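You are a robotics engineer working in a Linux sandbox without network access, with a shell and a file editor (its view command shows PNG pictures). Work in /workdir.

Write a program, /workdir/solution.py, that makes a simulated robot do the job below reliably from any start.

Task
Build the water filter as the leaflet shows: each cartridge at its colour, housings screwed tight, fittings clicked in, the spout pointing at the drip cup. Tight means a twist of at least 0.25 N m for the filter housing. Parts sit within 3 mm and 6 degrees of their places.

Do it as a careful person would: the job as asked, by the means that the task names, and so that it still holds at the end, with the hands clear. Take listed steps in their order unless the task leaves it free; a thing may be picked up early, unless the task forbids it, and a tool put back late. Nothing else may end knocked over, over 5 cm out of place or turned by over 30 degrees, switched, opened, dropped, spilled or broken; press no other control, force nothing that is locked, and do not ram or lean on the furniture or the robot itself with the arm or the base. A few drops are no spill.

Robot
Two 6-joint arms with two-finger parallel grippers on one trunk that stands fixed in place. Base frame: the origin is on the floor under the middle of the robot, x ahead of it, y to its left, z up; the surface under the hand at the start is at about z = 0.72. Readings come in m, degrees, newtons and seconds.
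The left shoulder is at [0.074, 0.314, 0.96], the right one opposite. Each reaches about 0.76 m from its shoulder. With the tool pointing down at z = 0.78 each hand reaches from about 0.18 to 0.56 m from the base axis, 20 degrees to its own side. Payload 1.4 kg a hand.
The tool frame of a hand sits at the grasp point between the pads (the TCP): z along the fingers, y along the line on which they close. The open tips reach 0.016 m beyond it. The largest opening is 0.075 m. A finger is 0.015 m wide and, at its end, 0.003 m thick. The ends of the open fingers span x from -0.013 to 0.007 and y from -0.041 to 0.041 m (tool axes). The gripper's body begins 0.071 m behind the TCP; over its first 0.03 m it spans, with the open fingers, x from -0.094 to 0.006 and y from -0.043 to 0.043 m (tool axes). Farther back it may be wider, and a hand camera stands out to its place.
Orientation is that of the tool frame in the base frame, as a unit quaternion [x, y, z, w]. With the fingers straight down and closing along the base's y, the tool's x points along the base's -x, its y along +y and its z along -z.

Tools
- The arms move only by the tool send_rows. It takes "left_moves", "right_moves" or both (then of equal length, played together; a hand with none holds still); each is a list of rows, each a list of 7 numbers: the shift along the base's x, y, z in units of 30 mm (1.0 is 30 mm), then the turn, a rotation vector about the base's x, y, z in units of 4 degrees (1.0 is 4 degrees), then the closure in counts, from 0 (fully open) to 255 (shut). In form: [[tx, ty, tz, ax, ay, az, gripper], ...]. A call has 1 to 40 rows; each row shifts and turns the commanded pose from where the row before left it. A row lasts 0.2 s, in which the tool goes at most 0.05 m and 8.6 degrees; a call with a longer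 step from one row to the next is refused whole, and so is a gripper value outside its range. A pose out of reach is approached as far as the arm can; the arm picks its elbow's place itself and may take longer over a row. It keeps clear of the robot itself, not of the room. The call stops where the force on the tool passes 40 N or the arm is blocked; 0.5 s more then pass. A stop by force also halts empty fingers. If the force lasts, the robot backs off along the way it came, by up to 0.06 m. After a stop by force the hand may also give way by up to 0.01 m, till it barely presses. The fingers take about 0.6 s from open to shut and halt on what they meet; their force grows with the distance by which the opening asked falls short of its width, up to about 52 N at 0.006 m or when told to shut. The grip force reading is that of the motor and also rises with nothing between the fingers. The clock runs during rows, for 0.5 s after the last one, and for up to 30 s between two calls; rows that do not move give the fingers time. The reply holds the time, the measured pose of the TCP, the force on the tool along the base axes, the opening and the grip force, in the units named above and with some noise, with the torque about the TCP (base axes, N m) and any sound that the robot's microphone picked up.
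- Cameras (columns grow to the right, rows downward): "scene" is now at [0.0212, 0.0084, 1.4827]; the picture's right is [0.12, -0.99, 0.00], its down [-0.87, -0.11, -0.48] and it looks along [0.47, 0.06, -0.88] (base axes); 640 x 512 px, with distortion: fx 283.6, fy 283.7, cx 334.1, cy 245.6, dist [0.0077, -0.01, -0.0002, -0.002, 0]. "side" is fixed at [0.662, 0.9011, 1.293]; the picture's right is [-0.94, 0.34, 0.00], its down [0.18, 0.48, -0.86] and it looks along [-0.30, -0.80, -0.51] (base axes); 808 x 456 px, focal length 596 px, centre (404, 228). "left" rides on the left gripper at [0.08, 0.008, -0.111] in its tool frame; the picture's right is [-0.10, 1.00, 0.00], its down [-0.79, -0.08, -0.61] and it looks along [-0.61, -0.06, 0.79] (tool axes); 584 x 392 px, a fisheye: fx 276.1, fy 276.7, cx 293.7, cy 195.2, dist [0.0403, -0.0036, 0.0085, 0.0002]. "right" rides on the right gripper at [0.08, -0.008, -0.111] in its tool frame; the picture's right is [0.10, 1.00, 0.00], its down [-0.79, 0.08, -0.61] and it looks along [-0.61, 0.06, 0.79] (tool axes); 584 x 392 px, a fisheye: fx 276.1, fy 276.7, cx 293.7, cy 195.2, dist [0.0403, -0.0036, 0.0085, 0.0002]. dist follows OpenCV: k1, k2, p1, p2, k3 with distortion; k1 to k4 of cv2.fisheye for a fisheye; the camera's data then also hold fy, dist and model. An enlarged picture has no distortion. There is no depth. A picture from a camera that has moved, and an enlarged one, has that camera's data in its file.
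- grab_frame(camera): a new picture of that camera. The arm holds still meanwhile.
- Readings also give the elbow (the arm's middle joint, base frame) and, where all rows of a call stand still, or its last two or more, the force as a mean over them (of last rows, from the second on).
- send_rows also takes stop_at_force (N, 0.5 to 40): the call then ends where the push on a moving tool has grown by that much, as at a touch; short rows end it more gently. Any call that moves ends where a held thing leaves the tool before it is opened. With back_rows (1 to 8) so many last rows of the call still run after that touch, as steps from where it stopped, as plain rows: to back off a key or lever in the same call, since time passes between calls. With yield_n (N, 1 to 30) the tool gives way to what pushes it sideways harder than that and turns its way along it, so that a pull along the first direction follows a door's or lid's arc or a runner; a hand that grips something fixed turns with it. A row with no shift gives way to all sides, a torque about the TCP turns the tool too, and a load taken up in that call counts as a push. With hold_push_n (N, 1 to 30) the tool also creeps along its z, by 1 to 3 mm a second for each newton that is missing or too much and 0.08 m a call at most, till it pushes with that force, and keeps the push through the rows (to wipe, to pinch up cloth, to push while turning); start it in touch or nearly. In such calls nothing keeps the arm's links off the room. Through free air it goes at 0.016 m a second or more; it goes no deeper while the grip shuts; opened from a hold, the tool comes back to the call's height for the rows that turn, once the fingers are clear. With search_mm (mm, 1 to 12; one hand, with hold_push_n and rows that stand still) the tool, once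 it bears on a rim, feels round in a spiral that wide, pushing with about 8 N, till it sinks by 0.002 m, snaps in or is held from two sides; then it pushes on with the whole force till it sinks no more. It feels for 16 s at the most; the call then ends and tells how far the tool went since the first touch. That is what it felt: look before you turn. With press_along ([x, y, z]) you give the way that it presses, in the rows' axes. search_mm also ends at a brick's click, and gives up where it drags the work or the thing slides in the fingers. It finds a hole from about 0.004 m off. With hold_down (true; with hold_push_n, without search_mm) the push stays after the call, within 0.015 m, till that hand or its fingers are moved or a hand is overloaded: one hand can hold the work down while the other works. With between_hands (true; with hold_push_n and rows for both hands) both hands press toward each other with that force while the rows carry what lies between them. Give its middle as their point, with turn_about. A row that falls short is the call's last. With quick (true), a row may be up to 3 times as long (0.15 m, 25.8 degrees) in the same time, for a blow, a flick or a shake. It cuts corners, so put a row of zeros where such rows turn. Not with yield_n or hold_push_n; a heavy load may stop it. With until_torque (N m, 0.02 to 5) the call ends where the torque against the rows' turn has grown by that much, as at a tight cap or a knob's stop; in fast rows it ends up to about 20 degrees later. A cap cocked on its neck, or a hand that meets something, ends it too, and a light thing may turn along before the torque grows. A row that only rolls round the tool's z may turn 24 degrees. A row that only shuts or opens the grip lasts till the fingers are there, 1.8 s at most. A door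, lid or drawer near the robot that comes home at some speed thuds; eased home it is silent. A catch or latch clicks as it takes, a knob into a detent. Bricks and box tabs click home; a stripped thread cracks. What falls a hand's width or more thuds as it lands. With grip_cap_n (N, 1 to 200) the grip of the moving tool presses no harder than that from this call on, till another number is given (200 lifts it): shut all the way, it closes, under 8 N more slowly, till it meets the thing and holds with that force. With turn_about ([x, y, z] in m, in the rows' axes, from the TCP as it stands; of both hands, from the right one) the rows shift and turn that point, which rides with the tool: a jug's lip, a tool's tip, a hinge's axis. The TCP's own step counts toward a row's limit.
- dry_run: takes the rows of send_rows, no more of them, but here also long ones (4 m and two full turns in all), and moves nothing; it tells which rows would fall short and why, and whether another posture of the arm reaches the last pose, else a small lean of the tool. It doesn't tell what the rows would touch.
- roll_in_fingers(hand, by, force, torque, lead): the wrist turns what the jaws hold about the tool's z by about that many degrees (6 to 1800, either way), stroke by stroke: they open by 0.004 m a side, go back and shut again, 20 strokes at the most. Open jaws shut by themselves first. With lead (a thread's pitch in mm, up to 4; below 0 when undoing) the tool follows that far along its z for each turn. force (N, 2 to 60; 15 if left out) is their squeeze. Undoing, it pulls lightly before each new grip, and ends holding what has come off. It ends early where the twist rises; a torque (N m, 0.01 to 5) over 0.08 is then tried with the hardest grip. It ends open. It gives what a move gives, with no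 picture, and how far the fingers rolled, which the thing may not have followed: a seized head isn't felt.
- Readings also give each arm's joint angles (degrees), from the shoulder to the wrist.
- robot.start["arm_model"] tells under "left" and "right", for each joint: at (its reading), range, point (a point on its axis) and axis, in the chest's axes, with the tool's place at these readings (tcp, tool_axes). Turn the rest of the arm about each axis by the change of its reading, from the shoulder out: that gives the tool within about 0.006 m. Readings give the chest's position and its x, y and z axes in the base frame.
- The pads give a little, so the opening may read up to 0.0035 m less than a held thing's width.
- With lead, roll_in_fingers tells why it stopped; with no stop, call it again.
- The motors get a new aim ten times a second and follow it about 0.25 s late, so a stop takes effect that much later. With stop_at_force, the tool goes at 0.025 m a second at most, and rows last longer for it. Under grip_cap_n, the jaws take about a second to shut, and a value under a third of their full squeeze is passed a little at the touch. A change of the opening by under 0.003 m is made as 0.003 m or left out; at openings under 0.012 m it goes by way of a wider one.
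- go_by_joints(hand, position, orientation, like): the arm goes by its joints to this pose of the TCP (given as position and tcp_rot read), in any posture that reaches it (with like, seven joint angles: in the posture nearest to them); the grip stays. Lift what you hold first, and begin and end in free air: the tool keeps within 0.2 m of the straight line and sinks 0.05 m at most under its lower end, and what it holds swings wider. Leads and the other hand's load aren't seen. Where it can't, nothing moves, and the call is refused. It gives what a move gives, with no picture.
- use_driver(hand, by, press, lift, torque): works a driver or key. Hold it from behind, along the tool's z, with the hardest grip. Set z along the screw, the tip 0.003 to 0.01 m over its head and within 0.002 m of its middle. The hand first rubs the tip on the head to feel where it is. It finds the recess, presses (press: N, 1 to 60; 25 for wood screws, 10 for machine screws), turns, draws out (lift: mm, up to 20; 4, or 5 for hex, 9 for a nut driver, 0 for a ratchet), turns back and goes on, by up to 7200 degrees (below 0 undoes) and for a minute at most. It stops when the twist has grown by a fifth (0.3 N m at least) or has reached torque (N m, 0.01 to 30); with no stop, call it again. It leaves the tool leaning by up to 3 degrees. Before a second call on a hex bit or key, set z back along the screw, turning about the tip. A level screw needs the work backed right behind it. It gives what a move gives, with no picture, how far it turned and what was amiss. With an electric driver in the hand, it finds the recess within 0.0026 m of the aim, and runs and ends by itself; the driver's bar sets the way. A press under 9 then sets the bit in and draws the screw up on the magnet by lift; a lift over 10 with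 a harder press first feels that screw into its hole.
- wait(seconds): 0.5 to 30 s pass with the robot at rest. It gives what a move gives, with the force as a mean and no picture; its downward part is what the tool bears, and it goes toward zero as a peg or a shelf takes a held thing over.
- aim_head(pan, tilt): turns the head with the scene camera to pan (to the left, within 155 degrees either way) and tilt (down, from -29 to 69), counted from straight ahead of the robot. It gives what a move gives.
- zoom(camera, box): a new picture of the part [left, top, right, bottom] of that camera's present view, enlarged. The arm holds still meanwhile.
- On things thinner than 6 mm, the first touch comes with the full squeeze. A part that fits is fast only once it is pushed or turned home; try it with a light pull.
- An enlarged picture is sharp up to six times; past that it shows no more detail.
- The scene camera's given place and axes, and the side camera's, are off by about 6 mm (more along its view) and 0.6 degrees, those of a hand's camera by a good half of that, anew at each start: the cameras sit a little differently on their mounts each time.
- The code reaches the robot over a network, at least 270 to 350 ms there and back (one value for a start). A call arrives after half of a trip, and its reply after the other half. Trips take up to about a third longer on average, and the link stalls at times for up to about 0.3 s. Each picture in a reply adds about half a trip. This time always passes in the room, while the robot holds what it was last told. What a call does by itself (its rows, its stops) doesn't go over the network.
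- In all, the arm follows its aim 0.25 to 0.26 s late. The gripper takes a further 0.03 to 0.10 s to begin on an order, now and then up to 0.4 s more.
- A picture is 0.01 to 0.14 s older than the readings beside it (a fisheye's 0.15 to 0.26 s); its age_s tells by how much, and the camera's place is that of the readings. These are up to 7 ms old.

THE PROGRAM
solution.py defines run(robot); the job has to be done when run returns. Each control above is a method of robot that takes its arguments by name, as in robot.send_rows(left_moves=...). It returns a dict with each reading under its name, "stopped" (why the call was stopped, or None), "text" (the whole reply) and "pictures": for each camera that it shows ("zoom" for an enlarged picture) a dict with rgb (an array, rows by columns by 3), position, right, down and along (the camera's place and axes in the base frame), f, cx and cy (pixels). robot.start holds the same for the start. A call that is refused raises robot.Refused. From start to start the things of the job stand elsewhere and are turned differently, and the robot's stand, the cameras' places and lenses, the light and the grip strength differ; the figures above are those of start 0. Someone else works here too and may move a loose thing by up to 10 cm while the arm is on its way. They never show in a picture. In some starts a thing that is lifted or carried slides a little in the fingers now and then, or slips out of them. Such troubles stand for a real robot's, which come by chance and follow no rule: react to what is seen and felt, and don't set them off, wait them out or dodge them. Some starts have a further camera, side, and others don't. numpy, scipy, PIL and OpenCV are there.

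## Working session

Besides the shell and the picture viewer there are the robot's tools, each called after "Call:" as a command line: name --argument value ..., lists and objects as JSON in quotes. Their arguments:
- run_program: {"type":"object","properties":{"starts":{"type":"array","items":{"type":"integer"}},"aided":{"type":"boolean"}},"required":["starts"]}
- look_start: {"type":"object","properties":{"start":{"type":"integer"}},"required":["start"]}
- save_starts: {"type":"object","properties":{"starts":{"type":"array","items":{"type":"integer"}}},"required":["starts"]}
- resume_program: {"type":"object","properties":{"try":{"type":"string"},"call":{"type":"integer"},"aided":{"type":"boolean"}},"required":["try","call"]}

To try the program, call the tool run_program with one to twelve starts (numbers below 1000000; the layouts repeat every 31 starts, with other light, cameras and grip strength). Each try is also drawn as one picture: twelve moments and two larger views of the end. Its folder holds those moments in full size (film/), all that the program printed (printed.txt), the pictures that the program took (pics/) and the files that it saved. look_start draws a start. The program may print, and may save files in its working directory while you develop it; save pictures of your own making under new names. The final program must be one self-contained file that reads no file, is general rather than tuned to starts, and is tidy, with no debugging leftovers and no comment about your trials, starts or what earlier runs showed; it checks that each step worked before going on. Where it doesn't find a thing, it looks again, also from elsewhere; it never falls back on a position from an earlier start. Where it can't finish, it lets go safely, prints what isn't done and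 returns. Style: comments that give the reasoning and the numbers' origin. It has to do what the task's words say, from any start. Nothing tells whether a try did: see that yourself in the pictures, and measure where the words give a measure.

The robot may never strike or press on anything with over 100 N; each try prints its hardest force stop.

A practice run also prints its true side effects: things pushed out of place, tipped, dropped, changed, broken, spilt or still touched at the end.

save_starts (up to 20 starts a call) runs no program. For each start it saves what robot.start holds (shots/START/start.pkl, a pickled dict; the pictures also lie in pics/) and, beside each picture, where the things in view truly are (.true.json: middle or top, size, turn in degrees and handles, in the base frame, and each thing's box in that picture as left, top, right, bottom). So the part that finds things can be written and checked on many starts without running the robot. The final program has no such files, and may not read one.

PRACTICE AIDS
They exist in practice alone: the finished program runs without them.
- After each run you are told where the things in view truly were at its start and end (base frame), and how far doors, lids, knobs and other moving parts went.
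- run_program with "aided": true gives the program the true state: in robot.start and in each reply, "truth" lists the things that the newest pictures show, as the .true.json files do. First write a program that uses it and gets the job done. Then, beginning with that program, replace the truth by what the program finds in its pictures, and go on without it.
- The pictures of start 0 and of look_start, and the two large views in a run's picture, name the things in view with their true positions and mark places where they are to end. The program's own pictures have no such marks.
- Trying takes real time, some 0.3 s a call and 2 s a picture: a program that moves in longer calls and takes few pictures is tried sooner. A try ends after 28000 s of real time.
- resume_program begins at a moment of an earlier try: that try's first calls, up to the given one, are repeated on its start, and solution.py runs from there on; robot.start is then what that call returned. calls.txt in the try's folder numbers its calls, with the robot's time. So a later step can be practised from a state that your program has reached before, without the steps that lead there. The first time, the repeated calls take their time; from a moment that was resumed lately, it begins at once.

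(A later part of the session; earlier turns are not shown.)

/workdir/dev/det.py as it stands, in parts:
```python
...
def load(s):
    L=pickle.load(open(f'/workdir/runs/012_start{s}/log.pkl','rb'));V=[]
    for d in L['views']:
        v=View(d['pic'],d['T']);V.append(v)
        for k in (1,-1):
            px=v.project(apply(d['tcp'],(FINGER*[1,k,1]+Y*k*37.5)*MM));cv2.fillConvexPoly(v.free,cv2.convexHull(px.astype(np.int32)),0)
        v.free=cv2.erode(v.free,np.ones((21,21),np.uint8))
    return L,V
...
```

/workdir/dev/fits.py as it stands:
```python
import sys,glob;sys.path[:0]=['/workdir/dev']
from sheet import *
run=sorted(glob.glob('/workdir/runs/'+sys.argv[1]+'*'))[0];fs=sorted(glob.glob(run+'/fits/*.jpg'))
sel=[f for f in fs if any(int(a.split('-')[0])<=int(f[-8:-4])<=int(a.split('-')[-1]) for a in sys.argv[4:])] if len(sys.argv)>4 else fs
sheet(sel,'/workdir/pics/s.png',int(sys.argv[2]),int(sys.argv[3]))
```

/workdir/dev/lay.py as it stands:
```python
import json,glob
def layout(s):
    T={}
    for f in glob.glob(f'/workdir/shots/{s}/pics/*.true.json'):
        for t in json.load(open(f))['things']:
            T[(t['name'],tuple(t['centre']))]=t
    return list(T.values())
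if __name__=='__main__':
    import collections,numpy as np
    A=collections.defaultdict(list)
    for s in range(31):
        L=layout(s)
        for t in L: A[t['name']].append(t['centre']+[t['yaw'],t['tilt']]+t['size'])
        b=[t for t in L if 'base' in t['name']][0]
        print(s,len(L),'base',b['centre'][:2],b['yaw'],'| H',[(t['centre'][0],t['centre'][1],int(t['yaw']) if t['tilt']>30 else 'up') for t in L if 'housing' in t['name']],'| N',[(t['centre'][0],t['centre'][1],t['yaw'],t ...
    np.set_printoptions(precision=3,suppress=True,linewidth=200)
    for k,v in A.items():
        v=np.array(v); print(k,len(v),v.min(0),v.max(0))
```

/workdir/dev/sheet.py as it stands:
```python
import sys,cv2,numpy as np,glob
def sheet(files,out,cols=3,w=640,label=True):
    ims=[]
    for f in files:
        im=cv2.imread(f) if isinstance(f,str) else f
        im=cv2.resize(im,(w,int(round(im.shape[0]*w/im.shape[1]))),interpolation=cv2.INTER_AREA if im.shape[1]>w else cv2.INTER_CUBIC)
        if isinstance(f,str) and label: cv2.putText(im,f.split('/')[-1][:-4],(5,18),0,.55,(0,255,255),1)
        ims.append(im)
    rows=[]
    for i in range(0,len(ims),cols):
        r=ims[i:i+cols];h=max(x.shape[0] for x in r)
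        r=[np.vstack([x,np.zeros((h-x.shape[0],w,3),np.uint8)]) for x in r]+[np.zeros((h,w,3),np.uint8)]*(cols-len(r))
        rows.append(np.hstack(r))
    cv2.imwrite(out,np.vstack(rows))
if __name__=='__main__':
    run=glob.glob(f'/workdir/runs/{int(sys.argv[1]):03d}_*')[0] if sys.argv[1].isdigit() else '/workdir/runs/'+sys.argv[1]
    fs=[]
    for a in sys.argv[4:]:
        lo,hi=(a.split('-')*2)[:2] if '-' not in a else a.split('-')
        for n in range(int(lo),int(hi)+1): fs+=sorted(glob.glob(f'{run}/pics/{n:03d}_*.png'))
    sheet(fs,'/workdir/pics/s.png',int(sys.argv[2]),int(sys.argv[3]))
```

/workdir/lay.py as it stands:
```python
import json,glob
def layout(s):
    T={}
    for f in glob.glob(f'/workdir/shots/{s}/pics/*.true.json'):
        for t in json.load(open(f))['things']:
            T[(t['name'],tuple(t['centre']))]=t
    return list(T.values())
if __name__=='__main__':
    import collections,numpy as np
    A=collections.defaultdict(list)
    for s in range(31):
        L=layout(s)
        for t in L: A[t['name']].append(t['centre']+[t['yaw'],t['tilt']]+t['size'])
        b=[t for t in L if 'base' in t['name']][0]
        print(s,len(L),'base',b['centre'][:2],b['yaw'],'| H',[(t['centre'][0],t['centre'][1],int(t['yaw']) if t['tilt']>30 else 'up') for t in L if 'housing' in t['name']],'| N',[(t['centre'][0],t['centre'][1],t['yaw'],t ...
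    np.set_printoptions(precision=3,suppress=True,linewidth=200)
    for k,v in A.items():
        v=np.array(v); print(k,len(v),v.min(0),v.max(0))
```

```bash
cd /workdir && python3 - <<'E'
import sys;sys.path[:0]=['dev']
from lay import *
for s in range(31):
    L=layout(s);b=[t for t in L if 'base' in t['name']][0];n=[t for t in L if 'nipple' in t['name']][0]
    print(s,b['centre'][:2],b['yaw'],'N',n['centre'][:2],n['tilt'],end=' | ' if s%2==0 else '\n')
import json,cv2,numpy as np,glob
# crops of the zoom pictures of run 035_start17 round the nipple
ims=[]
for f in sorted(glob.glob('runs/035_start17/pics/*zoom.json'))[:70]:
    j=json.load(open(f));p=np.array([.294,-.268,.74])-j['position'];c=np.array([p@j['right'],p@j['down'],p@j['along']])
    u=c[:2]/c[2]*j['f']+[j['cx'],j['cy']]
    if c[2]>0 and (u>70).all() and (u<514).all():
        im=cv2.imread(f[:-4]+'png');u=u.astype(int);ims.append(cv2.resize(im[u[1]-70:u[1]+70,u[0]-70:u[0]+70],(280,280),interpolation=cv2.INTER_CUBIC))
cv2.imwrite('pics/s.png',np.hstack(ims[:5]))
E
```

```text
0 [0.483, 0.079] -94.0 N [0.606, -0.161] 90 | 1 [0.418, 0.067] -96.0 N [0.493, -0.258] 90
2 [0.451, 0.015] -96.0 N [0.522, -0.404] 90 | 3 [0.414, 0.078] -88.0 N [0.345, -0.134] 90
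4 [0.41, 0.01] -90.0 N [0.412, -0.231] 90 | 5 [0.46, 0.01] -90.0 N [0.375, -0.159] 90
6 [0.398, 0.049] -98.0 N [0.579, -0.193] 90 | 7 [0.438, 0.061] -87.0 N [0.446, -0.164] 90
8 [0.436, 0.059] -88.0 N [0.332, -0.034] 90 | 9 [0.461, -0.053] 90.0 N [0.358, -0.495] 90
10 [0.46, 0.01] -90.0 N [0.589, -0.335] 90 | 11 [0.463, 0.017] -90.0 N [0.517, -0.303] 79
12 [0.487, -0.012] 92.0 N [0.452, -0.38] 90 | 13 [0.413, -0.031] -82.0 N [0.329, -0.198] 90
14 [0.419, 0.07] -93.0 N [0.249, -0.228] 90 | 15 [0.485, 0.077] -95.0 N [0.228, -0.038] 90
16 [0.456, 0.07] 76.0 N [0.543, -0.235] 90 | 17 [0.484, -0.049] -95.0 N [0.294, -0.268] 90
18 [0.427, 0.036] -87.0 N [0.501, -0.35] 90 | 19 [0.439, 0.046] -93.0 N [0.186, 0.004] 90
20 [0.463, 0.066] -88.0 N [0.362, -0.188] 90 | 21 [0.459, -0.012] -86.0 N [0.233, -0.228] 90
22 [0.473, 0.02] -81.0 N [0.463, -0.175] 90 | 23 [0.428, 0.017] -88.0 N [0.177, -0.264] 90
24 [0.494, 0.014] -92.0 N [0.515, -0.214] 90 | 25 [0.477, -0.008] -90.0 N [0.228, 0.015] 90
26 [0.443, 0.01] -91.0 N [0.323, -0.385] 90 | 27 [0.437, 0.043] -90.0 N [0.446, -0.183] 90
28 [0.475, 0.0] -93.0 N [0.427, -0.355] 90 | 29 [0.491, 0.032] -92.0 N [0.299, -0.374] 90
30 [0.404, 0.041] -86.0 N [0.418, -0.308] 90 | 
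```

View /workdir/pics/s.png

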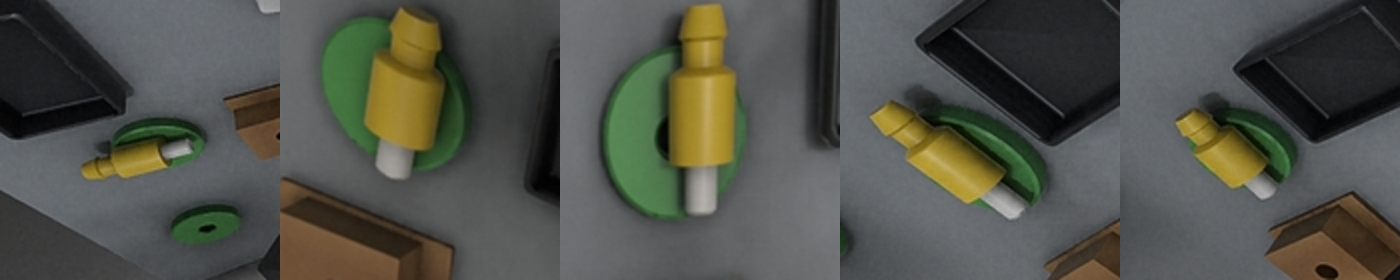

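```bash
cd /workdir && ./n 035_start42 125 200 'land|base|down' | head -60; python3 dev/fits.py 035_start42 5 380 155-174
```

```text
#125 loose 1.00 n 104 [-2.2 -2.2 0.1 -0.1 0.3 0] 1.0
#128 grip 3.5 21.4 [-0.2 0 0.4 0 0 0.1]
#130 held 1.00 n 90 [1.2 -0.5 -0.4 -0.7 -0.6 -0.1]
#132 held 1.00 n 90 [0.1 -0.1 -0.3 -0.2 0 0]
#134 REPLY stopped in row 6 (right hand): the held thing left the tool
#135 TROUBLE advance stopped in row 6 (right hand): the held thing left the tool
#141 PLAN seal ring 0.88 right 14 12 True [0.49 0.02 0.77]
#144 loose 0.86 n 128 [-0.2 -0.4 0.1 0.5 -0.4 0.8] 1.0
#147 grip 3.3 21.8 [-0.2 0 -0.1 0 0.1 0.1]
#149 held 0.79 n 104 [-1.4 -3.5 -0.5 1.2 1.2 1.1]
#151 held 0.90 n 105 [0.1 0.1 -0.2 0 0 0]
#154 held 0.91 n 103 [0 0 -0.2 -0.2 -0.1 0]
#156 at [0.1 2.6 15.1]
#159 seated seal ring 0.85 87 [-0.5 1 10.5] [-17.1 6.9] 1.11
#159 TROUBLE advance it does not sit as it should
#166 seated seal ring 0.87 95 [0.4 0.8 10.1] [-14.2 5.7] 0.75
#166 TROUBLE advance it does not sit as it should
#173 seated seal ring 0.89 93 [0.4 0.8 10.1] [-14.3 5.7] 0.76
#173 TROUBLE advance it does not sit as it should
#182 seated seal ring 0.92 95 [0.4 0.7 10.1] [-14.4 5.8] 0.77
#182 TROUBLE advance it does not sit as it should
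#189 seated seal ring 0.92 95 [0.4 0.7 10.1] [-14.3 5.9] 0.77
#189 TROUBLE advance it does not sit as it should
#199 seated seal ring 0.89 94 [0.5 0.8 9.9] [-14.5 5.8] 0.78
#199 TROUBLE advance it does not sit as it should
```

View /workdir/pics/s.png

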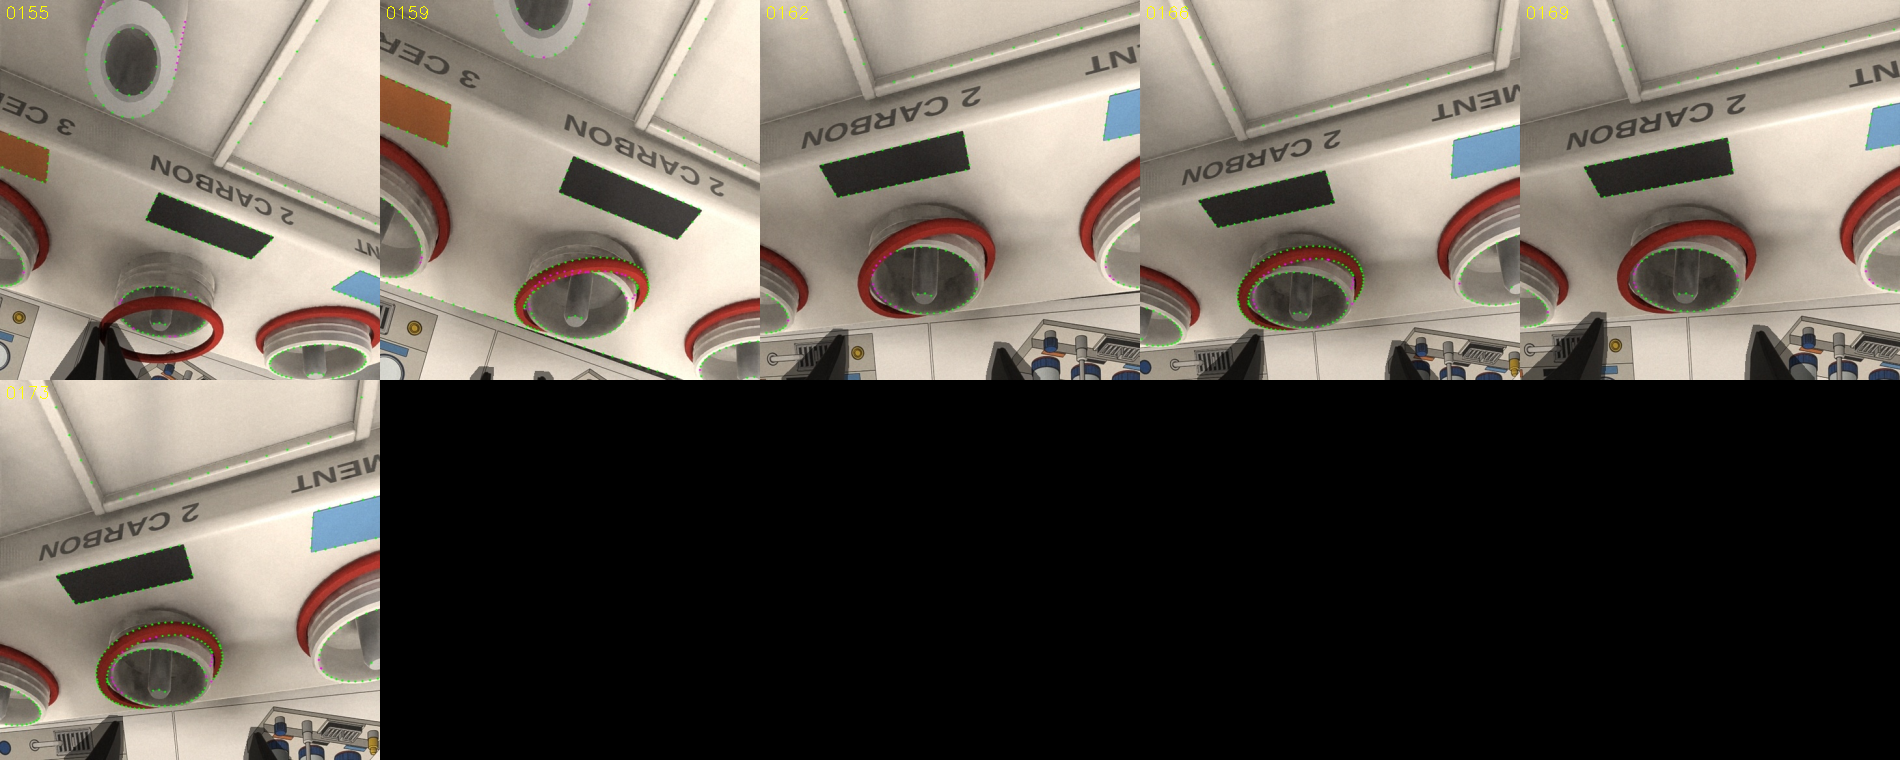

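```bash
cd /workdir && cat dev/mv.py; python3 dev/mv.py 035_start42 160 173 | cut -c1-200; ./n 035_start43 110 185 'land|base|down|held|loose|grip' | head -30; grep -h "seated seal" runs/035_start*/notes.txt | awk '{print $9,$10,$11,$12,$13,$14,$15}' | head -0
```

```text
"mv.py RUN FROM TO : compact moves"
import sys;sys.path[:0]=['/workdir/dev']
from off import *
np.set_printoptions(precision=1,suppress=True,linewidth=200)
for m in records(sys.argv[1]+'/moves.pkl'):
    if int(sys.argv[2])<=m['call']<=int(sys.argv[3]):
        h=m['hand'];T=forward(h,m['q']);A=forward(h,m['aims'][-1]);d=difference(A,T)/U6
        print(m['call'],h[0],m['who'][:6],len(m['aims']),(T[:3,3]/MM).round(),'lag',d[:3],'%.1f'%norm(d[3:]),'dq',(m['aims'][-1]-m['q'])/DEG,'F',m['force'].round(),'q',(m['q']/DEG).round(),'op %.0f'%(m['opening']/MM),str(m['stop'] or '')[30:50])
160 r follow 7 [485.  30. 825.] lag [-1.6 -0.2 -5.3] 0.6 dq [ 0.2  0.6  0.1 -0.1 -0.5  0.4] F [-8. -9.  1.] q [ 41.  54. -27.  45. -24.  61.] op 18 
161 r grip 1 [485.  31. 825.] lag [-1.8 -0.6 -5.4] 0.8 dq [ 0.2  0.6  0.1  0.  -0.5  0.1] F [-6. -5. -1.] q [ 41.  54. -27.  45. -24.  62.] op 56 
163 r shake 12 [486.  36. 809.] lag [0.2 1.1 1.6] 0.2 dq [ 0.1 -0.  -0.3  0.2 -0.1  0.2] F [-1. -1.  0.] q [ 42.  56. -27.  42. -23.  62.] op 56 
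164 r shake 30 [490.  43. 790.] lag [-4.6 -5.2 -4.1] 1.5 dq [-0.1  0.   0.5  0.9 -0.1 -0. ] F [1. 2. 1.] q [ 42.  58. -26.  38. -23.  62.] op 56 
165 r shake 13 [489.  42. 819.] lag [ 1.4 -0.1  7.8] 0.7 dq [-0.1 -0.9  0.2  0.1 -0.2  0.1] F [5. 4. 0.] q [ 42.  55. -29.  43. -23.  62.] op 56 
167 r follow 1 [484.  29. 821.] lag [ 0.3 -3.4  9.6] 0.8 dq [-0.1 -1.5  0.6  0.5 -0.7  0. ] F [ 8.  9. -2.] q [ 41.  54. -27.  44. -23.  61.] op 56 
168 r grip 1 [484.  28. 821.] lag [ 0.3 -3.2  9.9] 0.8 dq [-0.1 -1.5  0.6  0.5 -0.7  0. ] F [ 6.  6. -2.] q [ 41.  54. -27.  44. -23.  61.] op 56 
170 r shake 11 [487.  37. 810.] lag [-0.   0.2  1.4] 0.3 dq [ 0.  -0.4  0.5 -0.4 -0.  -0.1] F [-4. -3. -1.] q [ 42.  56. -29.  43. -24.  62.] op 56 
171 r shake 30 [490.  41. 791.] lag [-3.7 -4.3 -4.6] 1.2 dq [-0.1  0.1  0.6  0.5  0.2 -0. ] F [-3. -2.  2.] q [ 42.  58. -26.  38. -24.  62.] op 56 
172 r shake 13 [491.  41. 822.] lag [-0.8 -0.2  1.1] 0.1 dq [ 0.1 -0.3  0.3  0.  -0.1  0.1] F [0. 1. 0.] q [ 42.  55. -28.  43. -24.  62.] op 56 
#120 at [1.3 1 15.2]
#123 seated seal ring 0.91 88 [-0.6 -0.2 8.9] [13.8 -3.9] 0.49
#123 TROUBLE advance it does not sit as it should
#131 seated seal ring 0.95 110 [-0.4 -1.2 8.8] [-7.9 10.6] 0.75
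#131 TROUBLE advance it does not sit as it should
#141 seated seal ring 0.96 46 [-0.1 -1 -1.4] [-0.1 0.1] 0.0
#141 CHECKPOINT install seal ring 0 cpu 89
#141 PLAN seal ring 0.81 right 9 35 True [ 0.47 -0.02  0.77]
#157 at [0.4 2.8 13.8]
#160 seated seal ring 0.88 104 [0 -0.4 10] [11 8.7] -0.84
#160 TROUBLE advance it does not sit as it should
#170 seated seal ring 0.96 116 [0.4 -0.3 10.4] [-10.4 13.2] 1.25
#170 TROUBLE advance it does not sit as it should
#177 seated seal ring 0.92 53 [-0.1 0.5 -0.3] [-0.3 -0.1] -0.0
#177 CHECKPOINT install sediment cartridge -88 cpu 91
#177 PLAN sediment cartridge 1.32 left 30 3 True [ 0.47 -0.1   0.76]
```

```bash
cd /workdir && for s in 5 6 7 8 10 14 18 40 42 43 50; do awk -v s=$s '/CHECKPOINT install .* cartridge/{exit} /PLAN seal/{p=$7" g"$8} / at \[/{a=$0; sub(/.* at /,"",a)} /seated seal/{x=$0; sub(/.*seal ring [0-9.]+ [0-9]+ /,"",x); if(a!="")print s,$1,p,a,x; a=""}' runs/035_start$s/notes.txt; done | tr -s ' ' | cut -c1-100
```

```text
5 #97 right g10 [ 0.67 -0.47 14.59] [0.67 0.08 0.31] [-0.49 1.15] 0.01
5 #117 left g1 [ 0.36 1.29 12.38] [0. 0. 0.] [-0. 0.] 0.0
5 #138 left g12 [ 3.44 0.2 13.93] [ 0.17 -0.76 -0.68] [0.53 0.04] -0.0
6 #97 left g0 [-0.01 1.06 12.46] [ 0.73 0.3 -0.16] [-1.5 -1.14] -0.01
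6 #117 left g0 [-1.05 -0.2 14.69] [-0.71 -0.72 -0.33] [-0.17 -0.17] -0.0
6 #138 right g1 [ 0.85 -1.72 13.59] [ 0.3 -1.16 -2.33] [2.32 1.88] -0.13
7 #96 right g0 [ 2.03 -0.59 13.2 ] [ 0.38 -0.4 -1.11] [0.8 0.61] -0.0
7 #116 left g9 [-0.42 -0.51 13.54] [ 0.63 0.24 -1.47] [-1. 0.6] 0.01
7 #136 left g9 [ 0.23 -0.45 13.34] [-0.66 -0.97 1.64] [-0.32 1.42] -0.06
8 #97 right g1 [ 1.24 -0.91 15.66] [-0.98 -0.25 7.22] [14.8 -1.48] 0.19
8 #125 left g9 [-0.83 -0.54 12.64] [ 0.47 -0.75 -1.05] [-0.72 1. ] 0.01
8 #146 left g10 [-1.43 0.29 14.39] [-0.13 -0.89 -0.68] [ 0.09 -0.06] 0.0
10 #95 left g9 [-0.36 -1.5 12.87] [ 0.22 -0.38 -0.37] [ 1.06 -0.04] 0.0
10 #115 right g9 [-0.33 -0.9 15.38] [ 0.36 -0.6 -0.16] [-0.49 -0.88] -0.0
10 #136 right g0 [ 1.28 -0.16 17.54] [ 0.73 -0.34 -0.87] [ 0.41 -0.09] 0.0
14 #101 left g0 [-0.1 0.14 12.31] [ 0.24 -0.09 -1.46] [-0.54 0.66] 0.01
14 #121 right g10 [-0.16 -0.5 15.32] [ 0.58 -0.26 -0.93] [-0.72 -0.69] -0.0
14 #141 left g9 [-0.82 -0.26 14.38] [ 0.44 -0.6 -1.19] [-0.3 0.97] 0.0
18 #94 left g10 [ 0.17 -0.64 14.07] [ 0.12 -1.01 -1.38] [-3.72 0.32] 0.01
18 #113 right g10 [ 0.92 -0.5 14.57] [ 0.58 -0.14 -0.65] [-0.79 -1. ] -0.01
18 #133 left g1 [-1.07 -0.38 17. ] [-0.02 -0.02 -0.28] [-0.04 -0.48] -0.0
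40 #230 right g4 [ 0.95 -0.13 13.4 ] [ 0.51 0.19 -0.58] [-0.28 0.26] 0.0
40 #278 right g4 [ 1.1 0.07 12.75] [ 0.91 -0.28 0.07] [ 0.07 -0.47] 0.0
40 #296 right g1 [-0.52 1.79 13.87] [-0.14 0.82 0.1 ] [0.77 0.16] -0.0
42 #98 right g9 [ 0.31 -0.84 14.24] [ 0.47 -0.39 -0.07] [ 0.01 -0.49] 0.0
42 #119 left g10 [ 0.52 -0.32 14.53] [-0.04 -0.61 -0.74] [-1.83 4.85] -0.02
42 #159 right g14 [ 0.09 2.64 15.1 ] [-0.53 1.01 10.47] [-17.09 6.93] 1.11
43 #103 right g9 [ 0.99 1.64 12.4 ] [-0.46 0.51 -0.71] [0.76 0.64] -0.0
43 #123 right g9 [ 1.28 0.96 15.18] [-0.61 -0.18 8.91] [13.79 -3.88] 0.49
43 #160 right g9 [ 0.39 2.78 13.76] [ 0. -0.43 10.03] [11.04 8.65] -0.84
50 #95 left g9 [-0.08 -0.48 13.06] [ 0.71 -0.78 -3.11] [-5.01 2.88] 0.02
50 #118 right g1 [ 2.2 -0.03 13.83] [-0.92 -1.1 -1.86] [1.2 0.54] -0.05
50 #140 right g10 [-0.48 -0.21 14.31] [ 0.83 -0.15 -0.08] [0.31 0.66] -0.0
```

```bash
cd /workdir && ./n 035_start8 690 775 'land|down|base' | head -70; python3 dev/fits.py 035_start8 6 320 708-735
```

```text
#692 loose 0.66 n 90 [-1.3 -3.6 -0.8 2.1 -0.2 -0.8] 1.0
#695 grip 26.5 40.4 [1.3 0.3 0.3 0.1 0.1 -0.1]
#697 held 0.58 n 66 [1.1 -0.9 2.6 1.1 -0.1 -0.1]
#700 held 0.83 n 66 [-0.2 0.7 0 0.1 -0.1 -0.1]
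#704 held 0.69 n 74 [-3.1 -4.5 -5.3 -0.7 0.2 0]
#706 at [-1.1 -0.4 4] [0.1 0.1] [0.5 -0.2 -0.1]
#707 held 0.77 n 56 [2.7 3.5 5.2 0.1 0.5 0]
#707 at [2.4 -3.2 9.2] [0 -0.3] [0.5 -0.2 -0.1]
#708 at [-3.3 4 3.7] [0.1 0] [-0.5 0.5 -1.8]
#709 held 0.75 n 48 [0.5 0.5 0.1 0.1 -0.2 0]
#709 at [-2.8 3.4 3.8] [0 0.2] [-0.5 0.5 -1.8]
#711 push 8 [-0.1 0.3 3.3] False None
#712 push 14 [0.4 -0.2 11.1] False None
#713 push 20 [-1.5 1.2 15] False None
#714 REPLY stopped in row 9 (right hand): the arm was blocked
#715 push 25 [-0.3 -0.2 -1.9] False stopped in row 9 (right hand): the arm was blocked
#716 REPLY stopped in row 12 (right hand): the arm was blocked
#717 push 30 [-0.5 1 -0.7] False stopped in row 12 (right hand): the arm was blocked
#718 REPLY stopped in row 6 (right hand): the arm was blocked
#719 push 34 [-0.2 -0.5 0.6] False stopped in row 6 (right hand): the arm was blocked
#720 REPLY stopped in row 4 (right hand): the arm was blocked (hand on something outside)
#721 push 37 [-1.2 -0.7 -4.1] False stopped in row 4 (right hand): the arm was blocked (hand on something outside)
#722 TROUBLE advance it does not click in
#723 held 0.59 n 68 [-2.6 -3.9 -1.2 1 -0.2 0.2]
#728 held 0.62 n 66 [0.1 0.6 -4.5 -0.3 0 0.4]
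#733 loose 0.71 n 89 [-0.3 0.9 -1.6 2.7 -0.3 0.4] 1.0
#733 PLAN knob 1.16 right 12 34 True [ 0.39 -0.06  0.75]
#736 loose 0.70 n 89 [0.3 -0.3 -0.9 2.9 -0.3 -0.2] 1.0
#739 grip 26.5 39.5 [0.1 -0.7 0 -0.2 -0.2 0.1]
#741 held 0.61 n 66 [-0.1 -0.9 2 1.3 -0.1 0.2]
#744 held 0.64 n 66 [0.5 0.6 0 0.1 -0.1 0]
#747 held 0.59 n 74 [-0.2 0.8 -5.7 -0.7 0.2 0]
#749 at [-1.9 0.5 4.3] [0.2 -0.2] [-0.6 0.2 -1.7]
#750 held 0.73 n 56 [-0.4 -1.3 5.5 0.2 0 0]
#750 at [-3.2 1 9.8] [0 -0.2] [-0.6 0.2 -1.7]
#751 at [1.6 -1.1 4.9] [0.1 0.1] [-0.3 0.9 -0.9]
#752 held 0.70 n 50 [0.4 0.3 0.1 0.1 -0.1 0]
#752 at [1.9 -1.5 5] [0.1 0.2] [-0.3 0.9 -0.9]
#754 push 8 [1.3 0.4 3.6] False None
#755 push 14 [1 0 7.5] False None
#756 push 20 [-0.4 -0.6 15.1] False None
#757 REPLY stopped in row 9 (right hand): the arm was blocked
#758 push 25 [2.2 1.2 3.8] False stopped in row 9 (right hand): the arm was blocked
#759 REPLY stopped in row 12 (right hand): the arm was blocked
#760 push 30 [1.6 0.5 0.3] False stopped in row 12 (right hand): the arm was blocked
#761 REPLY stopped in row 13 (right hand): the arm was blocked
#762 push 34 [-0.6 -0.5 -1.7] False stopped in row 13 (right hand): the arm was blocked
#763 REPLY None [[-1.52, 1.47, 0.25]] {'right hand out of reach, approached as far as the arm can': "row 4 (row 4: the arm would meet the ro
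#764 push 37 [0.8 0.3 -1.3] False the pose is out of reach
#765 TROUBLE advance it does not click in
#766 held 0.71 n 68 [-9.3 -9.1 -3.8 -3.2 0.6 -0.3]
#767 TROUBLE advance it can't be put there with this grip
#768 held 0.62 n 64 [11.4 10.4 5 6.2 -2.2 1.8]
#774 stops knob 192 inf -9999 -1
#774 stops knob 192 inf -9999 -1
#774 TROUBLE advance no grip serves
#774 stops knob 192 inf -9999 -1
#774 stops knob 192 inf -9999 -1
#774 TROUBLE advance no grip serves
#774 stops knob 192 inf -9999 -1
#774 stops knob 192 inf -9999 -1
#774 TROUBLE advance no grip serves
#774 stops knob 192 inf -9999 -1
#774 stops knob 192 inf -9999 -1
#774 TROUBLE advance no grip serves
#774 stops knob 192 inf -9999 -1
#774 stops knob 192 inf -9999 -1
#774 TROUBLE advance no grip serves
#774 stops knob 192 inf -9999 -1
#774 stops knob 192 inf -9999 -1
```

View /workdir/pics/s.png

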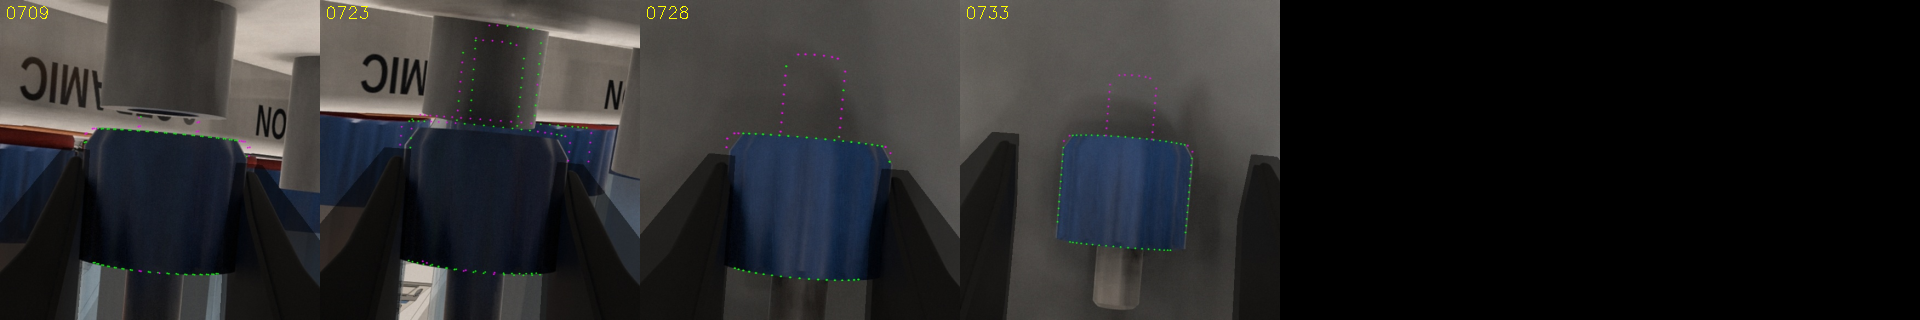

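```bash
cd /workdir && sed -n '/^class Fit/,$p' src/c_fit.py; grep -E " find knob" runs/035_start*/notes.txt | cut -c10-110 | sort -k1,1 -s | awk '{print}' | head -40
```

```text
class Fit:
    """A fitted pose T with its covariance; `support` is the share of edges found where it puts them."""

    def __init__(self, T, cov, support=0.0, count=0, share=0.0):
        self.T, self.cov, self.support, self.count, self.share = T, cov, support, count, share


def search(view, shape, T, cov):
    """Coarse stage of a fit: random nudges drawn ever closer round the best ones so far."""
    draw = np.random.default_rng(0)
    prior, information = T, inv(cov)
    for _ in range(7):
        outline = Outline(view, shape, T, most=120)
        if outline.count < 8:
            break
        width = np.sqrt(np.einsum("nia,ab,nib->", outline.motion, cov, outline.motion) / len(outline.mix))
        if width < 1.5:
            break
        nudges = draw.standard_normal((500, 6)) @ np.linalg.cholesky(cov).T
        nudges[0] = 0
        pixels = outline.pixels[:, None] + (outline.motion @ nudges.T).transpose(0, 2, 1)
        step = outline.steps(pixels, int(np.clip(np.log2(width / 3), 0, 3)))
        total = nudges + difference(T, prior)
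        score = (step / (step + 2 * HALF_STEP)).mean(0) - 0.002 * ((total @ information) * total).sum(1)
        best = nudges[np.argsort(-score)[:12]]
        T = nudged(T, best[:3].mean(0))
        cov = 0.2 * cov + 0.8 * np.cov(best.T)
    return T


def fit(view, shape, prior, cov):
    """The pose near the prior (uncertain by cov) at which the shape's edges meet those of the picture."""
    found = refine(view, shape, search(view, shape, prior, cov), prior, cov)
    return max([found] + [refine(view, shape, found.T @ twin, prior, cov) for twin in shape.twins],
               key=lambda f: f.support)


def refine(view, shape, T, prior, cov):
    """Fine stage of a fit: robust least squares on the distances to the nearest edges."""
    information = inv(cov)
    for reach in (6, 4, 3, 2, 2):
        outline = Outline(view, shape, T)
        if outline.count < 8:
            return Fit(prior, cov)
        reach *= outline.grain
        gap, clear = outline.match(reach)
        J = np.einsum("ni,nia->na", outline.normal, outline.motion)
        away = difference(T, prior)
        d = np.zeros(6)
        for _ in range(4):
            # Neighbouring points err together, so all of them count as about 60 readings to 0.5 px.
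            weight = clear / (1 + ((gap - J @ d) / (0.35 * reach)) ** 2) * min(1, 60 / len(gap))
            weight /= (0.5 * outline.grain) ** 2
            total = (J.T * weight) @ J + information
            d = np.linalg.solve(total, (J.T * weight) @ gap - information @ away)
        T = nudged(T, d)
    found = (np.abs(gap - J @ d) < 1.2 * outline.grain) & (clear > 0.25)
    return Fit(T, inv(total), float(found.mean()) / shape.clarity, outline.count, outline.count / outline.possible)
start10/notes.txt:#76 113s find knob 0.97 [ 0.3  -0.23  0.73] [0.5  0.87 0.01]
start14/notes.txt:#79 117s find knob 0.88 [ 0.42 -0.32  0.73] [-0.67 -0.74 -0.07]
start17/notes.txt:#77 112s find knob 0.66 [ 0.56 -0.26  0.73] [ 0.23  0.97 -0.02]
start17/notes.txt:#77 112s find knob 0.16 [ 0.57 -0.25  0.73] [-0.64 -0.77  0.  ]
start17/notes.txt:#77 112s find knob 0.1 [ 0.57 -0.24  0.74] [-0.    0.02 -1.  ]
start17/notes.txt:#77 112s find knob 0.67 [ 0.57 -0.26  0.73] [0.18 0.98 0.03]
start17/notes.txt:#77 112s find knob 0.33 [ 0.56 -0.25  0.74] [ 0.01 -0.05 -1.  ]
start17/notes.txt:#77 112s find knob 0.67 [ 0.56 -0.26  0.73] [0.18 0.98 0.03]
start17/notes.txt:#77 112s find knob 0.36 [ 0.56 -0.26  0.74] [ 0.01  0.07 -1.  ]
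start17/notes.txt:#77 112s find knob 0.66 [ 0.56 -0.26  0.73] [0.19 0.98 0.04]
start18/notes.txt:#76 109s find knob 0.79 [ 0.53 -0.16  0.73] [ 0.54 -0.84  0.02]
start18/notes.txt:#76 109s find knob 0.79 [ 0.53 -0.16  0.73] [ 0.55 -0.83 -0.  ]
start18/notes.txt:#76 109s find knob 0.78 [ 0.53 -0.16  0.73] [ 0.54 -0.84 -0.01]
start18/notes.txt:#76 109s find knob 0.6 [ 0.54 -0.17  0.73] [-0.5   0.86 -0.06]
start18/notes.txt:#76 109s find knob 0.48 [ 0.53 -0.17  0.73] [0.9  0.44 0.01]
start18/notes.txt:#76 109s find knob 0.48 [ 0.53 -0.17  0.73] [0.92 0.39 0.  ]
start18/notes.txt:#76 109s find knob 0.36 [ 0.53 -0.17  0.74] [ 0.02 -0.01 -1.  ]
start40/notes.txt:#81 124s find knob 0.91 [ 0.23 -0.34  0.73] [-0.19 -0.98  0.01]
start42/notes.txt:#76 112s find knob 0.88 [ 0.34 -0.19  0.73] [-0.12 -0.99 -0.  ]
start42/notes.txt:#76 112s find knob 0.62 [ 0.34 -0.2   0.73] [ 0.15  0.99 -0.05]
start42/notes.txt:#76 112s find knob 0.69 [ 0.34 -0.19  0.73] [-0.14 -0.99 -0.01]
start42/notes.txt:#76 112s find knob 0.44 [ 0.34 -0.2   0.74] [ 0.09 -0.04 -0.99]
start42/notes.txt:#76 112s find knob 0.88 [ 0.34 -0.19  0.73] [-0.12 -0.99 -0.  ]
start43/notes.txt:#82 123s find knob 0.8 [ 0.61 -0.25  0.73] [ 0.25 -0.97  0.02]
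start43/notes.txt:#82 123s find knob 0.89 [ 0.61 -0.25  0.73] [ 0.23 -0.97 -0.  ]
start5/notes.txt:#727 1745s find knob 0.87 [ 0.3  -0.37  0.73] [ 0.51 -0.86  0.04]
start5/notes.txt:#727 1745s find knob 0.38 [ 0.3  -0.38  0.74] [ 0.06  0.09 -0.99]
start5/notes.txt:#727 1745s find knob 0.88 [ 0.3  -0.37  0.73] [ 0.51 -0.86  0.04]
start5/notes.txt:#76 117s find knob 0.46 [ 0.35 -0.37  0.73] [ 0.92 -0.4   0.02]
start5/notes.txt:#76 117s find knob 0.94 [ 0.36 -0.38  0.73] [ 0.22  0.97 -0.01]
start50/notes.txt:#76 109s find knob 0.79 [ 0.49 -0.18  0.73] [ 0.38 -0.92 -0.05]
start50/notes.txt:#76 109s find knob 0.67 [ 0.49 -0.19  0.73] [-0.41  0.91  0.06]
start50/notes.txt:#76 109s find knob 0.78 [ 0.49 -0.18  0.73] [ 0.4  -0.91 -0.08]
start50/notes.txt:#76 109s find knob 0.79 [ 0.49 -0.18  0.73] [ 0.39 -0.92 -0.05]
start50/notes.txt:#76 109s find knob 0.79 [ 0.49 -0.18  0.73] [ 0.39 -0.92 -0.05]
start50/notes.txt:#76 109s find knob 0.33 [ 0.49 -0.19  0.74] [ 0.08 -0.01 -1.  ]
start6/notes.txt:#77 118s find knob 0.65 [ 0.39 -0.27  0.73] [-0.05 -1.    0.05]
start6/notes.txt:#77 118s find knob 0.59 [ 0.4  -0.28  0.73] [-1.    0.01  0.02]
start6/notes.txt:#77 118s find knob 0.44 [ 0.39 -0.28  0.74] [-0.02 -0.02 -1.  ]
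start6/notes.txt:#77 118s find knob 0.66 [ 0.39 -0.27  0.73] [-0.07 -1.    0.04]
```

```bash
cd /workdir && ./n 035_start43 790 846 'land|down' | head -70; python3 dev/fits.py 035_start43 6 320 812-843
```

```text
#794 held 0.91 n 68 [0 -0.1 0 -0.2 -0.1 0]
#795 base 0.78 n 77 [0.2 0.5 -0.2 0.1 0 0.2]
#796 at [0.7 -0.7 3.6] [-0.1 0.1] [-4.3 0.6 -0.1]
#797 held 0.85 n 47 [0 -0.2 0 -0.1 0 0]
#797 at [0.9 -0.7 3.6] [-0.1 0] [-4.3 0.6 -0.1]
#799 push 8 [0.4 -1.3 7.9] False None
#800 push 14 [-2.1 0.4 14.3] False None
#801 push 20 [-2.9 0.2 20.3] False None
#802 REPLY None [[0.06, -0.28, -0.02]] {"right joints allow a turn about the tool's z of": [190.0, -50.0], 'heard': 'snap'}
#802 push 25 [-1.4 -1.1 24.4] True None
#806 base 0.79 n 72 [-0.5 -0.2 0 -0.1 -0.1 -0.1]
#806 seated inlet nipple 0.91 54 [-1.9 0.2 0] [1.9 -0.4] 0.01
#806 CHECKPOINT install spout 45 cpu 133
#806 stops spout 12 10.38 11 13
#806 PLAN spout 1.9 right 214 0 False [ 0.36 -0.31  0.74]
#810 block 0.99 n 121 [0.2 0.4 0 -0.1 0 0]
#810 loose 0.90 n 124 [-0.1 0 -0.1 -0.3 0.1 -1.5] 1.0
#814 grip 8.6 50.2 [-1.5 1.4 -0.8 0.1 0.3 0]
#816 held 1.07 n 67 [-0.9 0.5 4.2 0.1 0 -0.7]
#818 held 1.03 n 66 [0 -0.1 0.6 0.3 0.1 -0.2]
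#819 block 0.96 n 148 [-1.1 1 0 0.1 0 0.1]
#822 held 1.05 n 66 [0 0 0.2 0.1 0 0]
#823 block 0.94 n 159 [0.2 0.2 -0.1 0 0 0]
#824 at [-7.2 -1.5 22.1] [1.9 0.1] [3.3 1.1 6.2]
#825 at [-6.5 -1.8 21.9] [3.1 0.3] [0.1 -0.4 6.7]
#827 held 1.03 n 39 [-3.9 4.9 0.6 3 2.4 0.1]
#828 block 0.99 n 138 [0 0.2 -0.2 -0.1 0 0]
#831 held 1.12 n 41 [0.1 0.1 0 0 -0.1 0.1]
#832 block 0.99 n 135 [0.3 -0.8 0.2 0 0 -0.1]
#833 at [-9.4 -0.9 22.5] [2.5 0.2] [-6.3 -1.1 8.4]
#834 at [-11.6 -1.4 22.5] [3.9 0.4] [0.9 0.4 5.7]
#836 held 1.18 n 9 [-6.6 10.3 1.3 5.8 3.7 0]
#837 block 0.99 n 129 [0.4 -0.2 -0.1 0 0 0]
#839 held 0.81 n 16 [0 -0.1 0 -0.2 0 -0.3]
#840 block 0.99 n 129 [0.1 0.8 0.1 0 -0.1 0.1]
#841 at [-11.2 -3.1 23.8] [3.2 0.3] [-2.1 0 8.4]
#842 TROUBLE advance it does not go in
#843 held 0.69 n 24 [-4.2 7.2 -6.7 8.7 5.5 -3.9]
#844 TROUBLE advance it can't be put there with this grip
#845 held 0.62 n 19 [0.2 -0.1 0.7 -0.2 -0.5 0.5]
#845 TROUBLE advance it can't be put there with this grip
#846 held 0.69 n 17 [0 0 0.4 -0.1 -0.2 0.2]
#846 TROUBLE advance it can't be put there with this grip
```

View /workdir/pics/s.png

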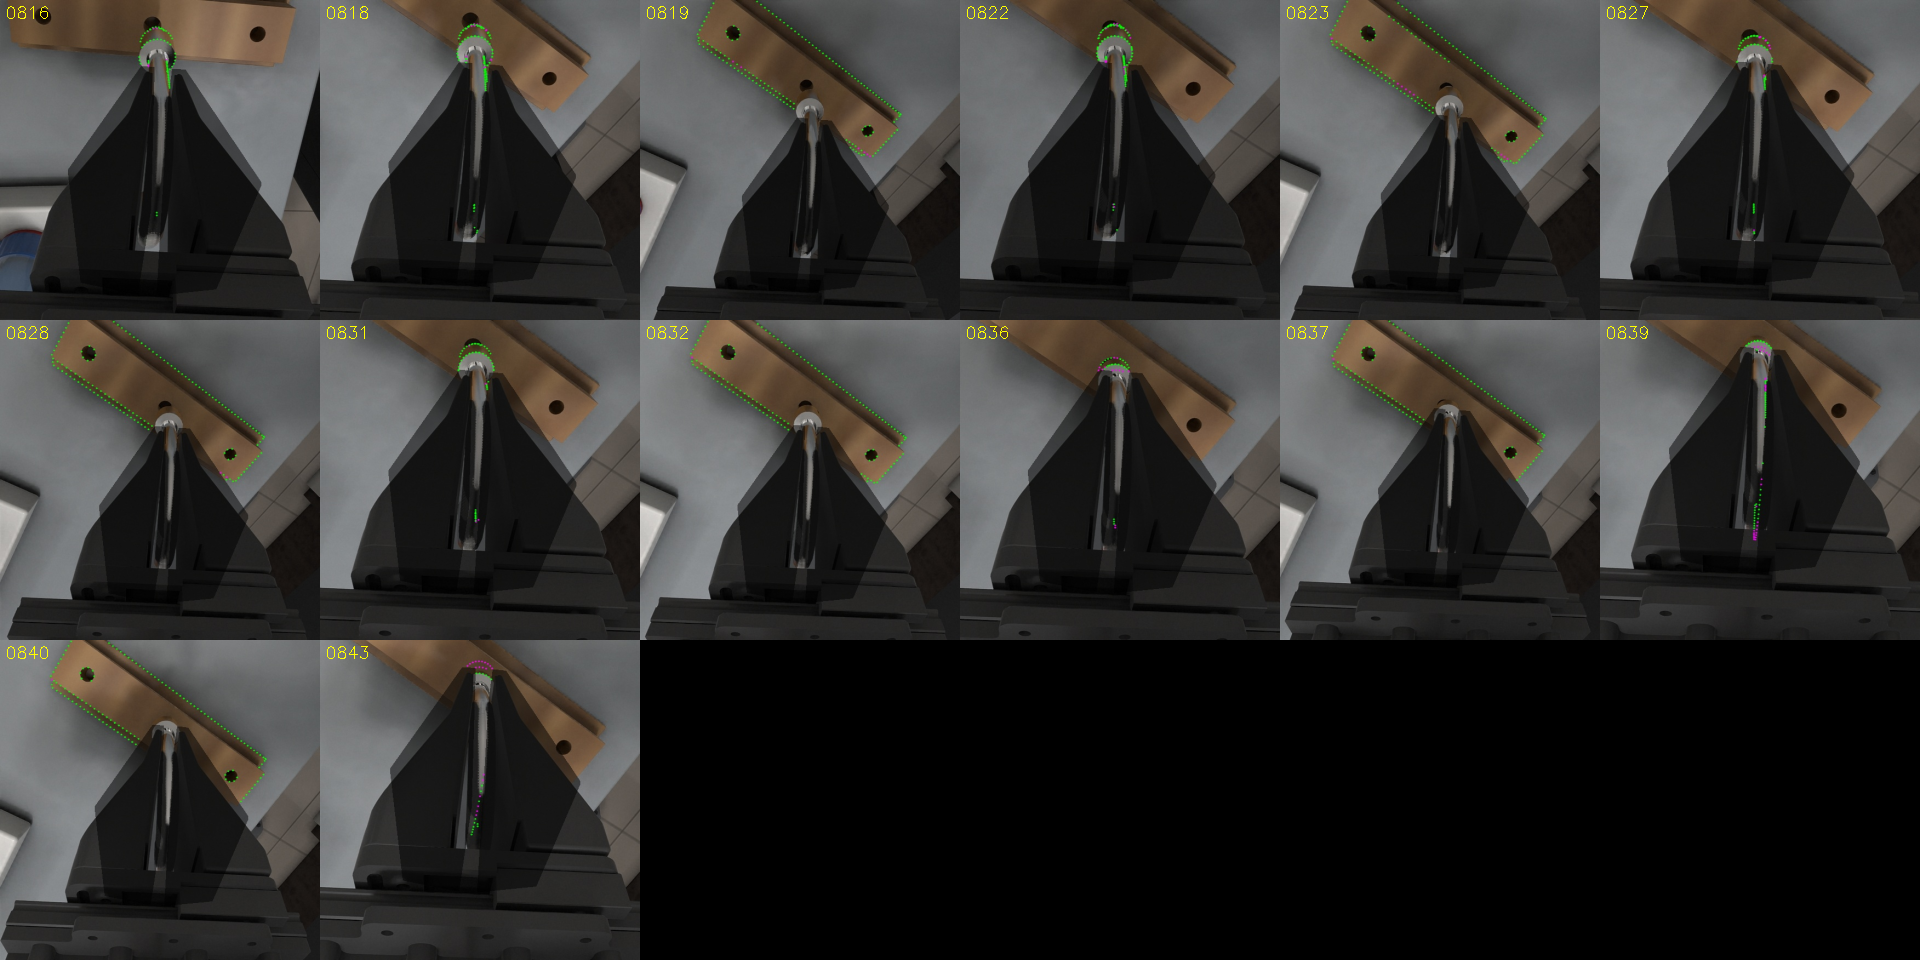

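```bash
cd /workdir && for s in 5 6 7 10 14 18 40 50; do awk '/CHECKPOINT install spout/{f=1} f' runs/035_start$s/notes.txt | awk -v s=$s '/PLAN/{g=$7; printf "\n%s %s z%d lean %d b %d cost %s:",s,$6,int(g/100),int(g%100/10)*10-20,(g%10==9?180:g%10*30-120),$5} / at \[/{a=$0; sub(/.* at /,"",a); sub(/\].*/,"]",a); printf " %s",a} /push.*True/{printf " CLICK%s",$4} /TROUBLE/{printf " T"} /seated/{x=$0; sub(/.*spout /,"",x); printf " S %s",x}' | tr -s ' ' | cut -c1-330; done; python3 dev/fits.py 035_start40 6 320 1005-1030
```

```text
5 right z1 lean 30 b 0 cost 1.34: [1.01 0.13 9.59] [ 0.15 0.15 10.39] CLICK14 S 1.06 187 [ 0.55 0.14 -0.39] [-1.84 -0.41] -0.13

6 right z1 lean 30 b 0 cost 1.3: [-0.37 0.56 9.48] [-0.81 0.65 9.86] CLICK14 S 0.88 193 [ 1.2 0.11 -1.65] [-1.43 -0.41] 0.59

7 right z1 lean 30 b 0 cost 1.31: [-0.43 0.35 8.17] [-0.8 0.16 8.47] CLICK14 S 1.05 187 [0.71 0.1 0.23] [-3.27 -0.49] -0.02

10 right z1 lean 20 b 0 cost 1.78: [-1.64 -0.48 9.83] [-1.87 -0.56 9.92] CLICK20 S 1.08 180 [ 0.74 -0.02 0.15] [-3.4 -0.26] 1.12

14 right z1 lean 30 b 0 cost 1.32: [ 0.3 -0.42 9.62] [-4.91 -0.32 15.28] [-2.33 0.31 8.7 ] [-2.41 0.27 8.75] CLICK14 S 0.93 189 [ 0.38 -0.3 0.08] [-1.57 -0.34] 0.25

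18 right z1 lean 30 b 0 cost 1.34: [-0.08 0.02 8.95] [-0.44 0.05 9.17] CLICK20 S 0.92 187 [ 0.07 -0.09 0.42] [-1.98 -0.43] 1.3

40 right z2 lean 30 b 180 cost 6.03: [ 0.59 -0.43 9.13] [0.91 0.26 9.49] T [-1.16 -3.69 15.04] [-1.02 -3.65 14.95] [-1.34 -3.03 15.07] [-1.21 -3.01 15.13] [-0.85 -2.81 14.95] [-0.72 -2.8 15.06] [ 4.23 8.74 10.14] [ 4.12 8.74 10.09]
40 right z2 lean 30 b 180 cost 6.04: [ 1.32 -1.32 7.15] [ 5.82 -0.53 12.81] [-7.44 0.59 14.63] [-7.02 0.71 15.17] [-4.56 5.32 13.85] [-3.99 5.22 14.24] T [-3.3 -1.81 14.99] [-3.1 -1.77 14.39] [-3.46 -2.96 14.84] [-3.29 -2.98 14.92] [ 0.6 -0.76 14.83] [ 0.61 -0.69 14.91] [ 0.41 0.98 14.95] [ 0.43 0.98 14.97] [-4.27 -2.16 13.9 ] [
40 right z2 lean 30 b 180 cost 5.91: [-1.41 -0.25 7.56] [-1.36 -0.22 7.37] CLICK14 S 0.72 188 [2.09 0.2 4.45] [ 4.17 -1.25] 3.79 S 0.99 135 [-1.13 -1.8 -2.08] [-0.38 1.27] 0.04

50 right z1 lean 20 b 0 cost 1.48: [-0.09 0.11 9.29] [-0.84 -0.07 10.09] CLICK14 S 1.04 181 [ 1.47 -0. -0.4 ] [-4.13 -0.27] 0.63
```

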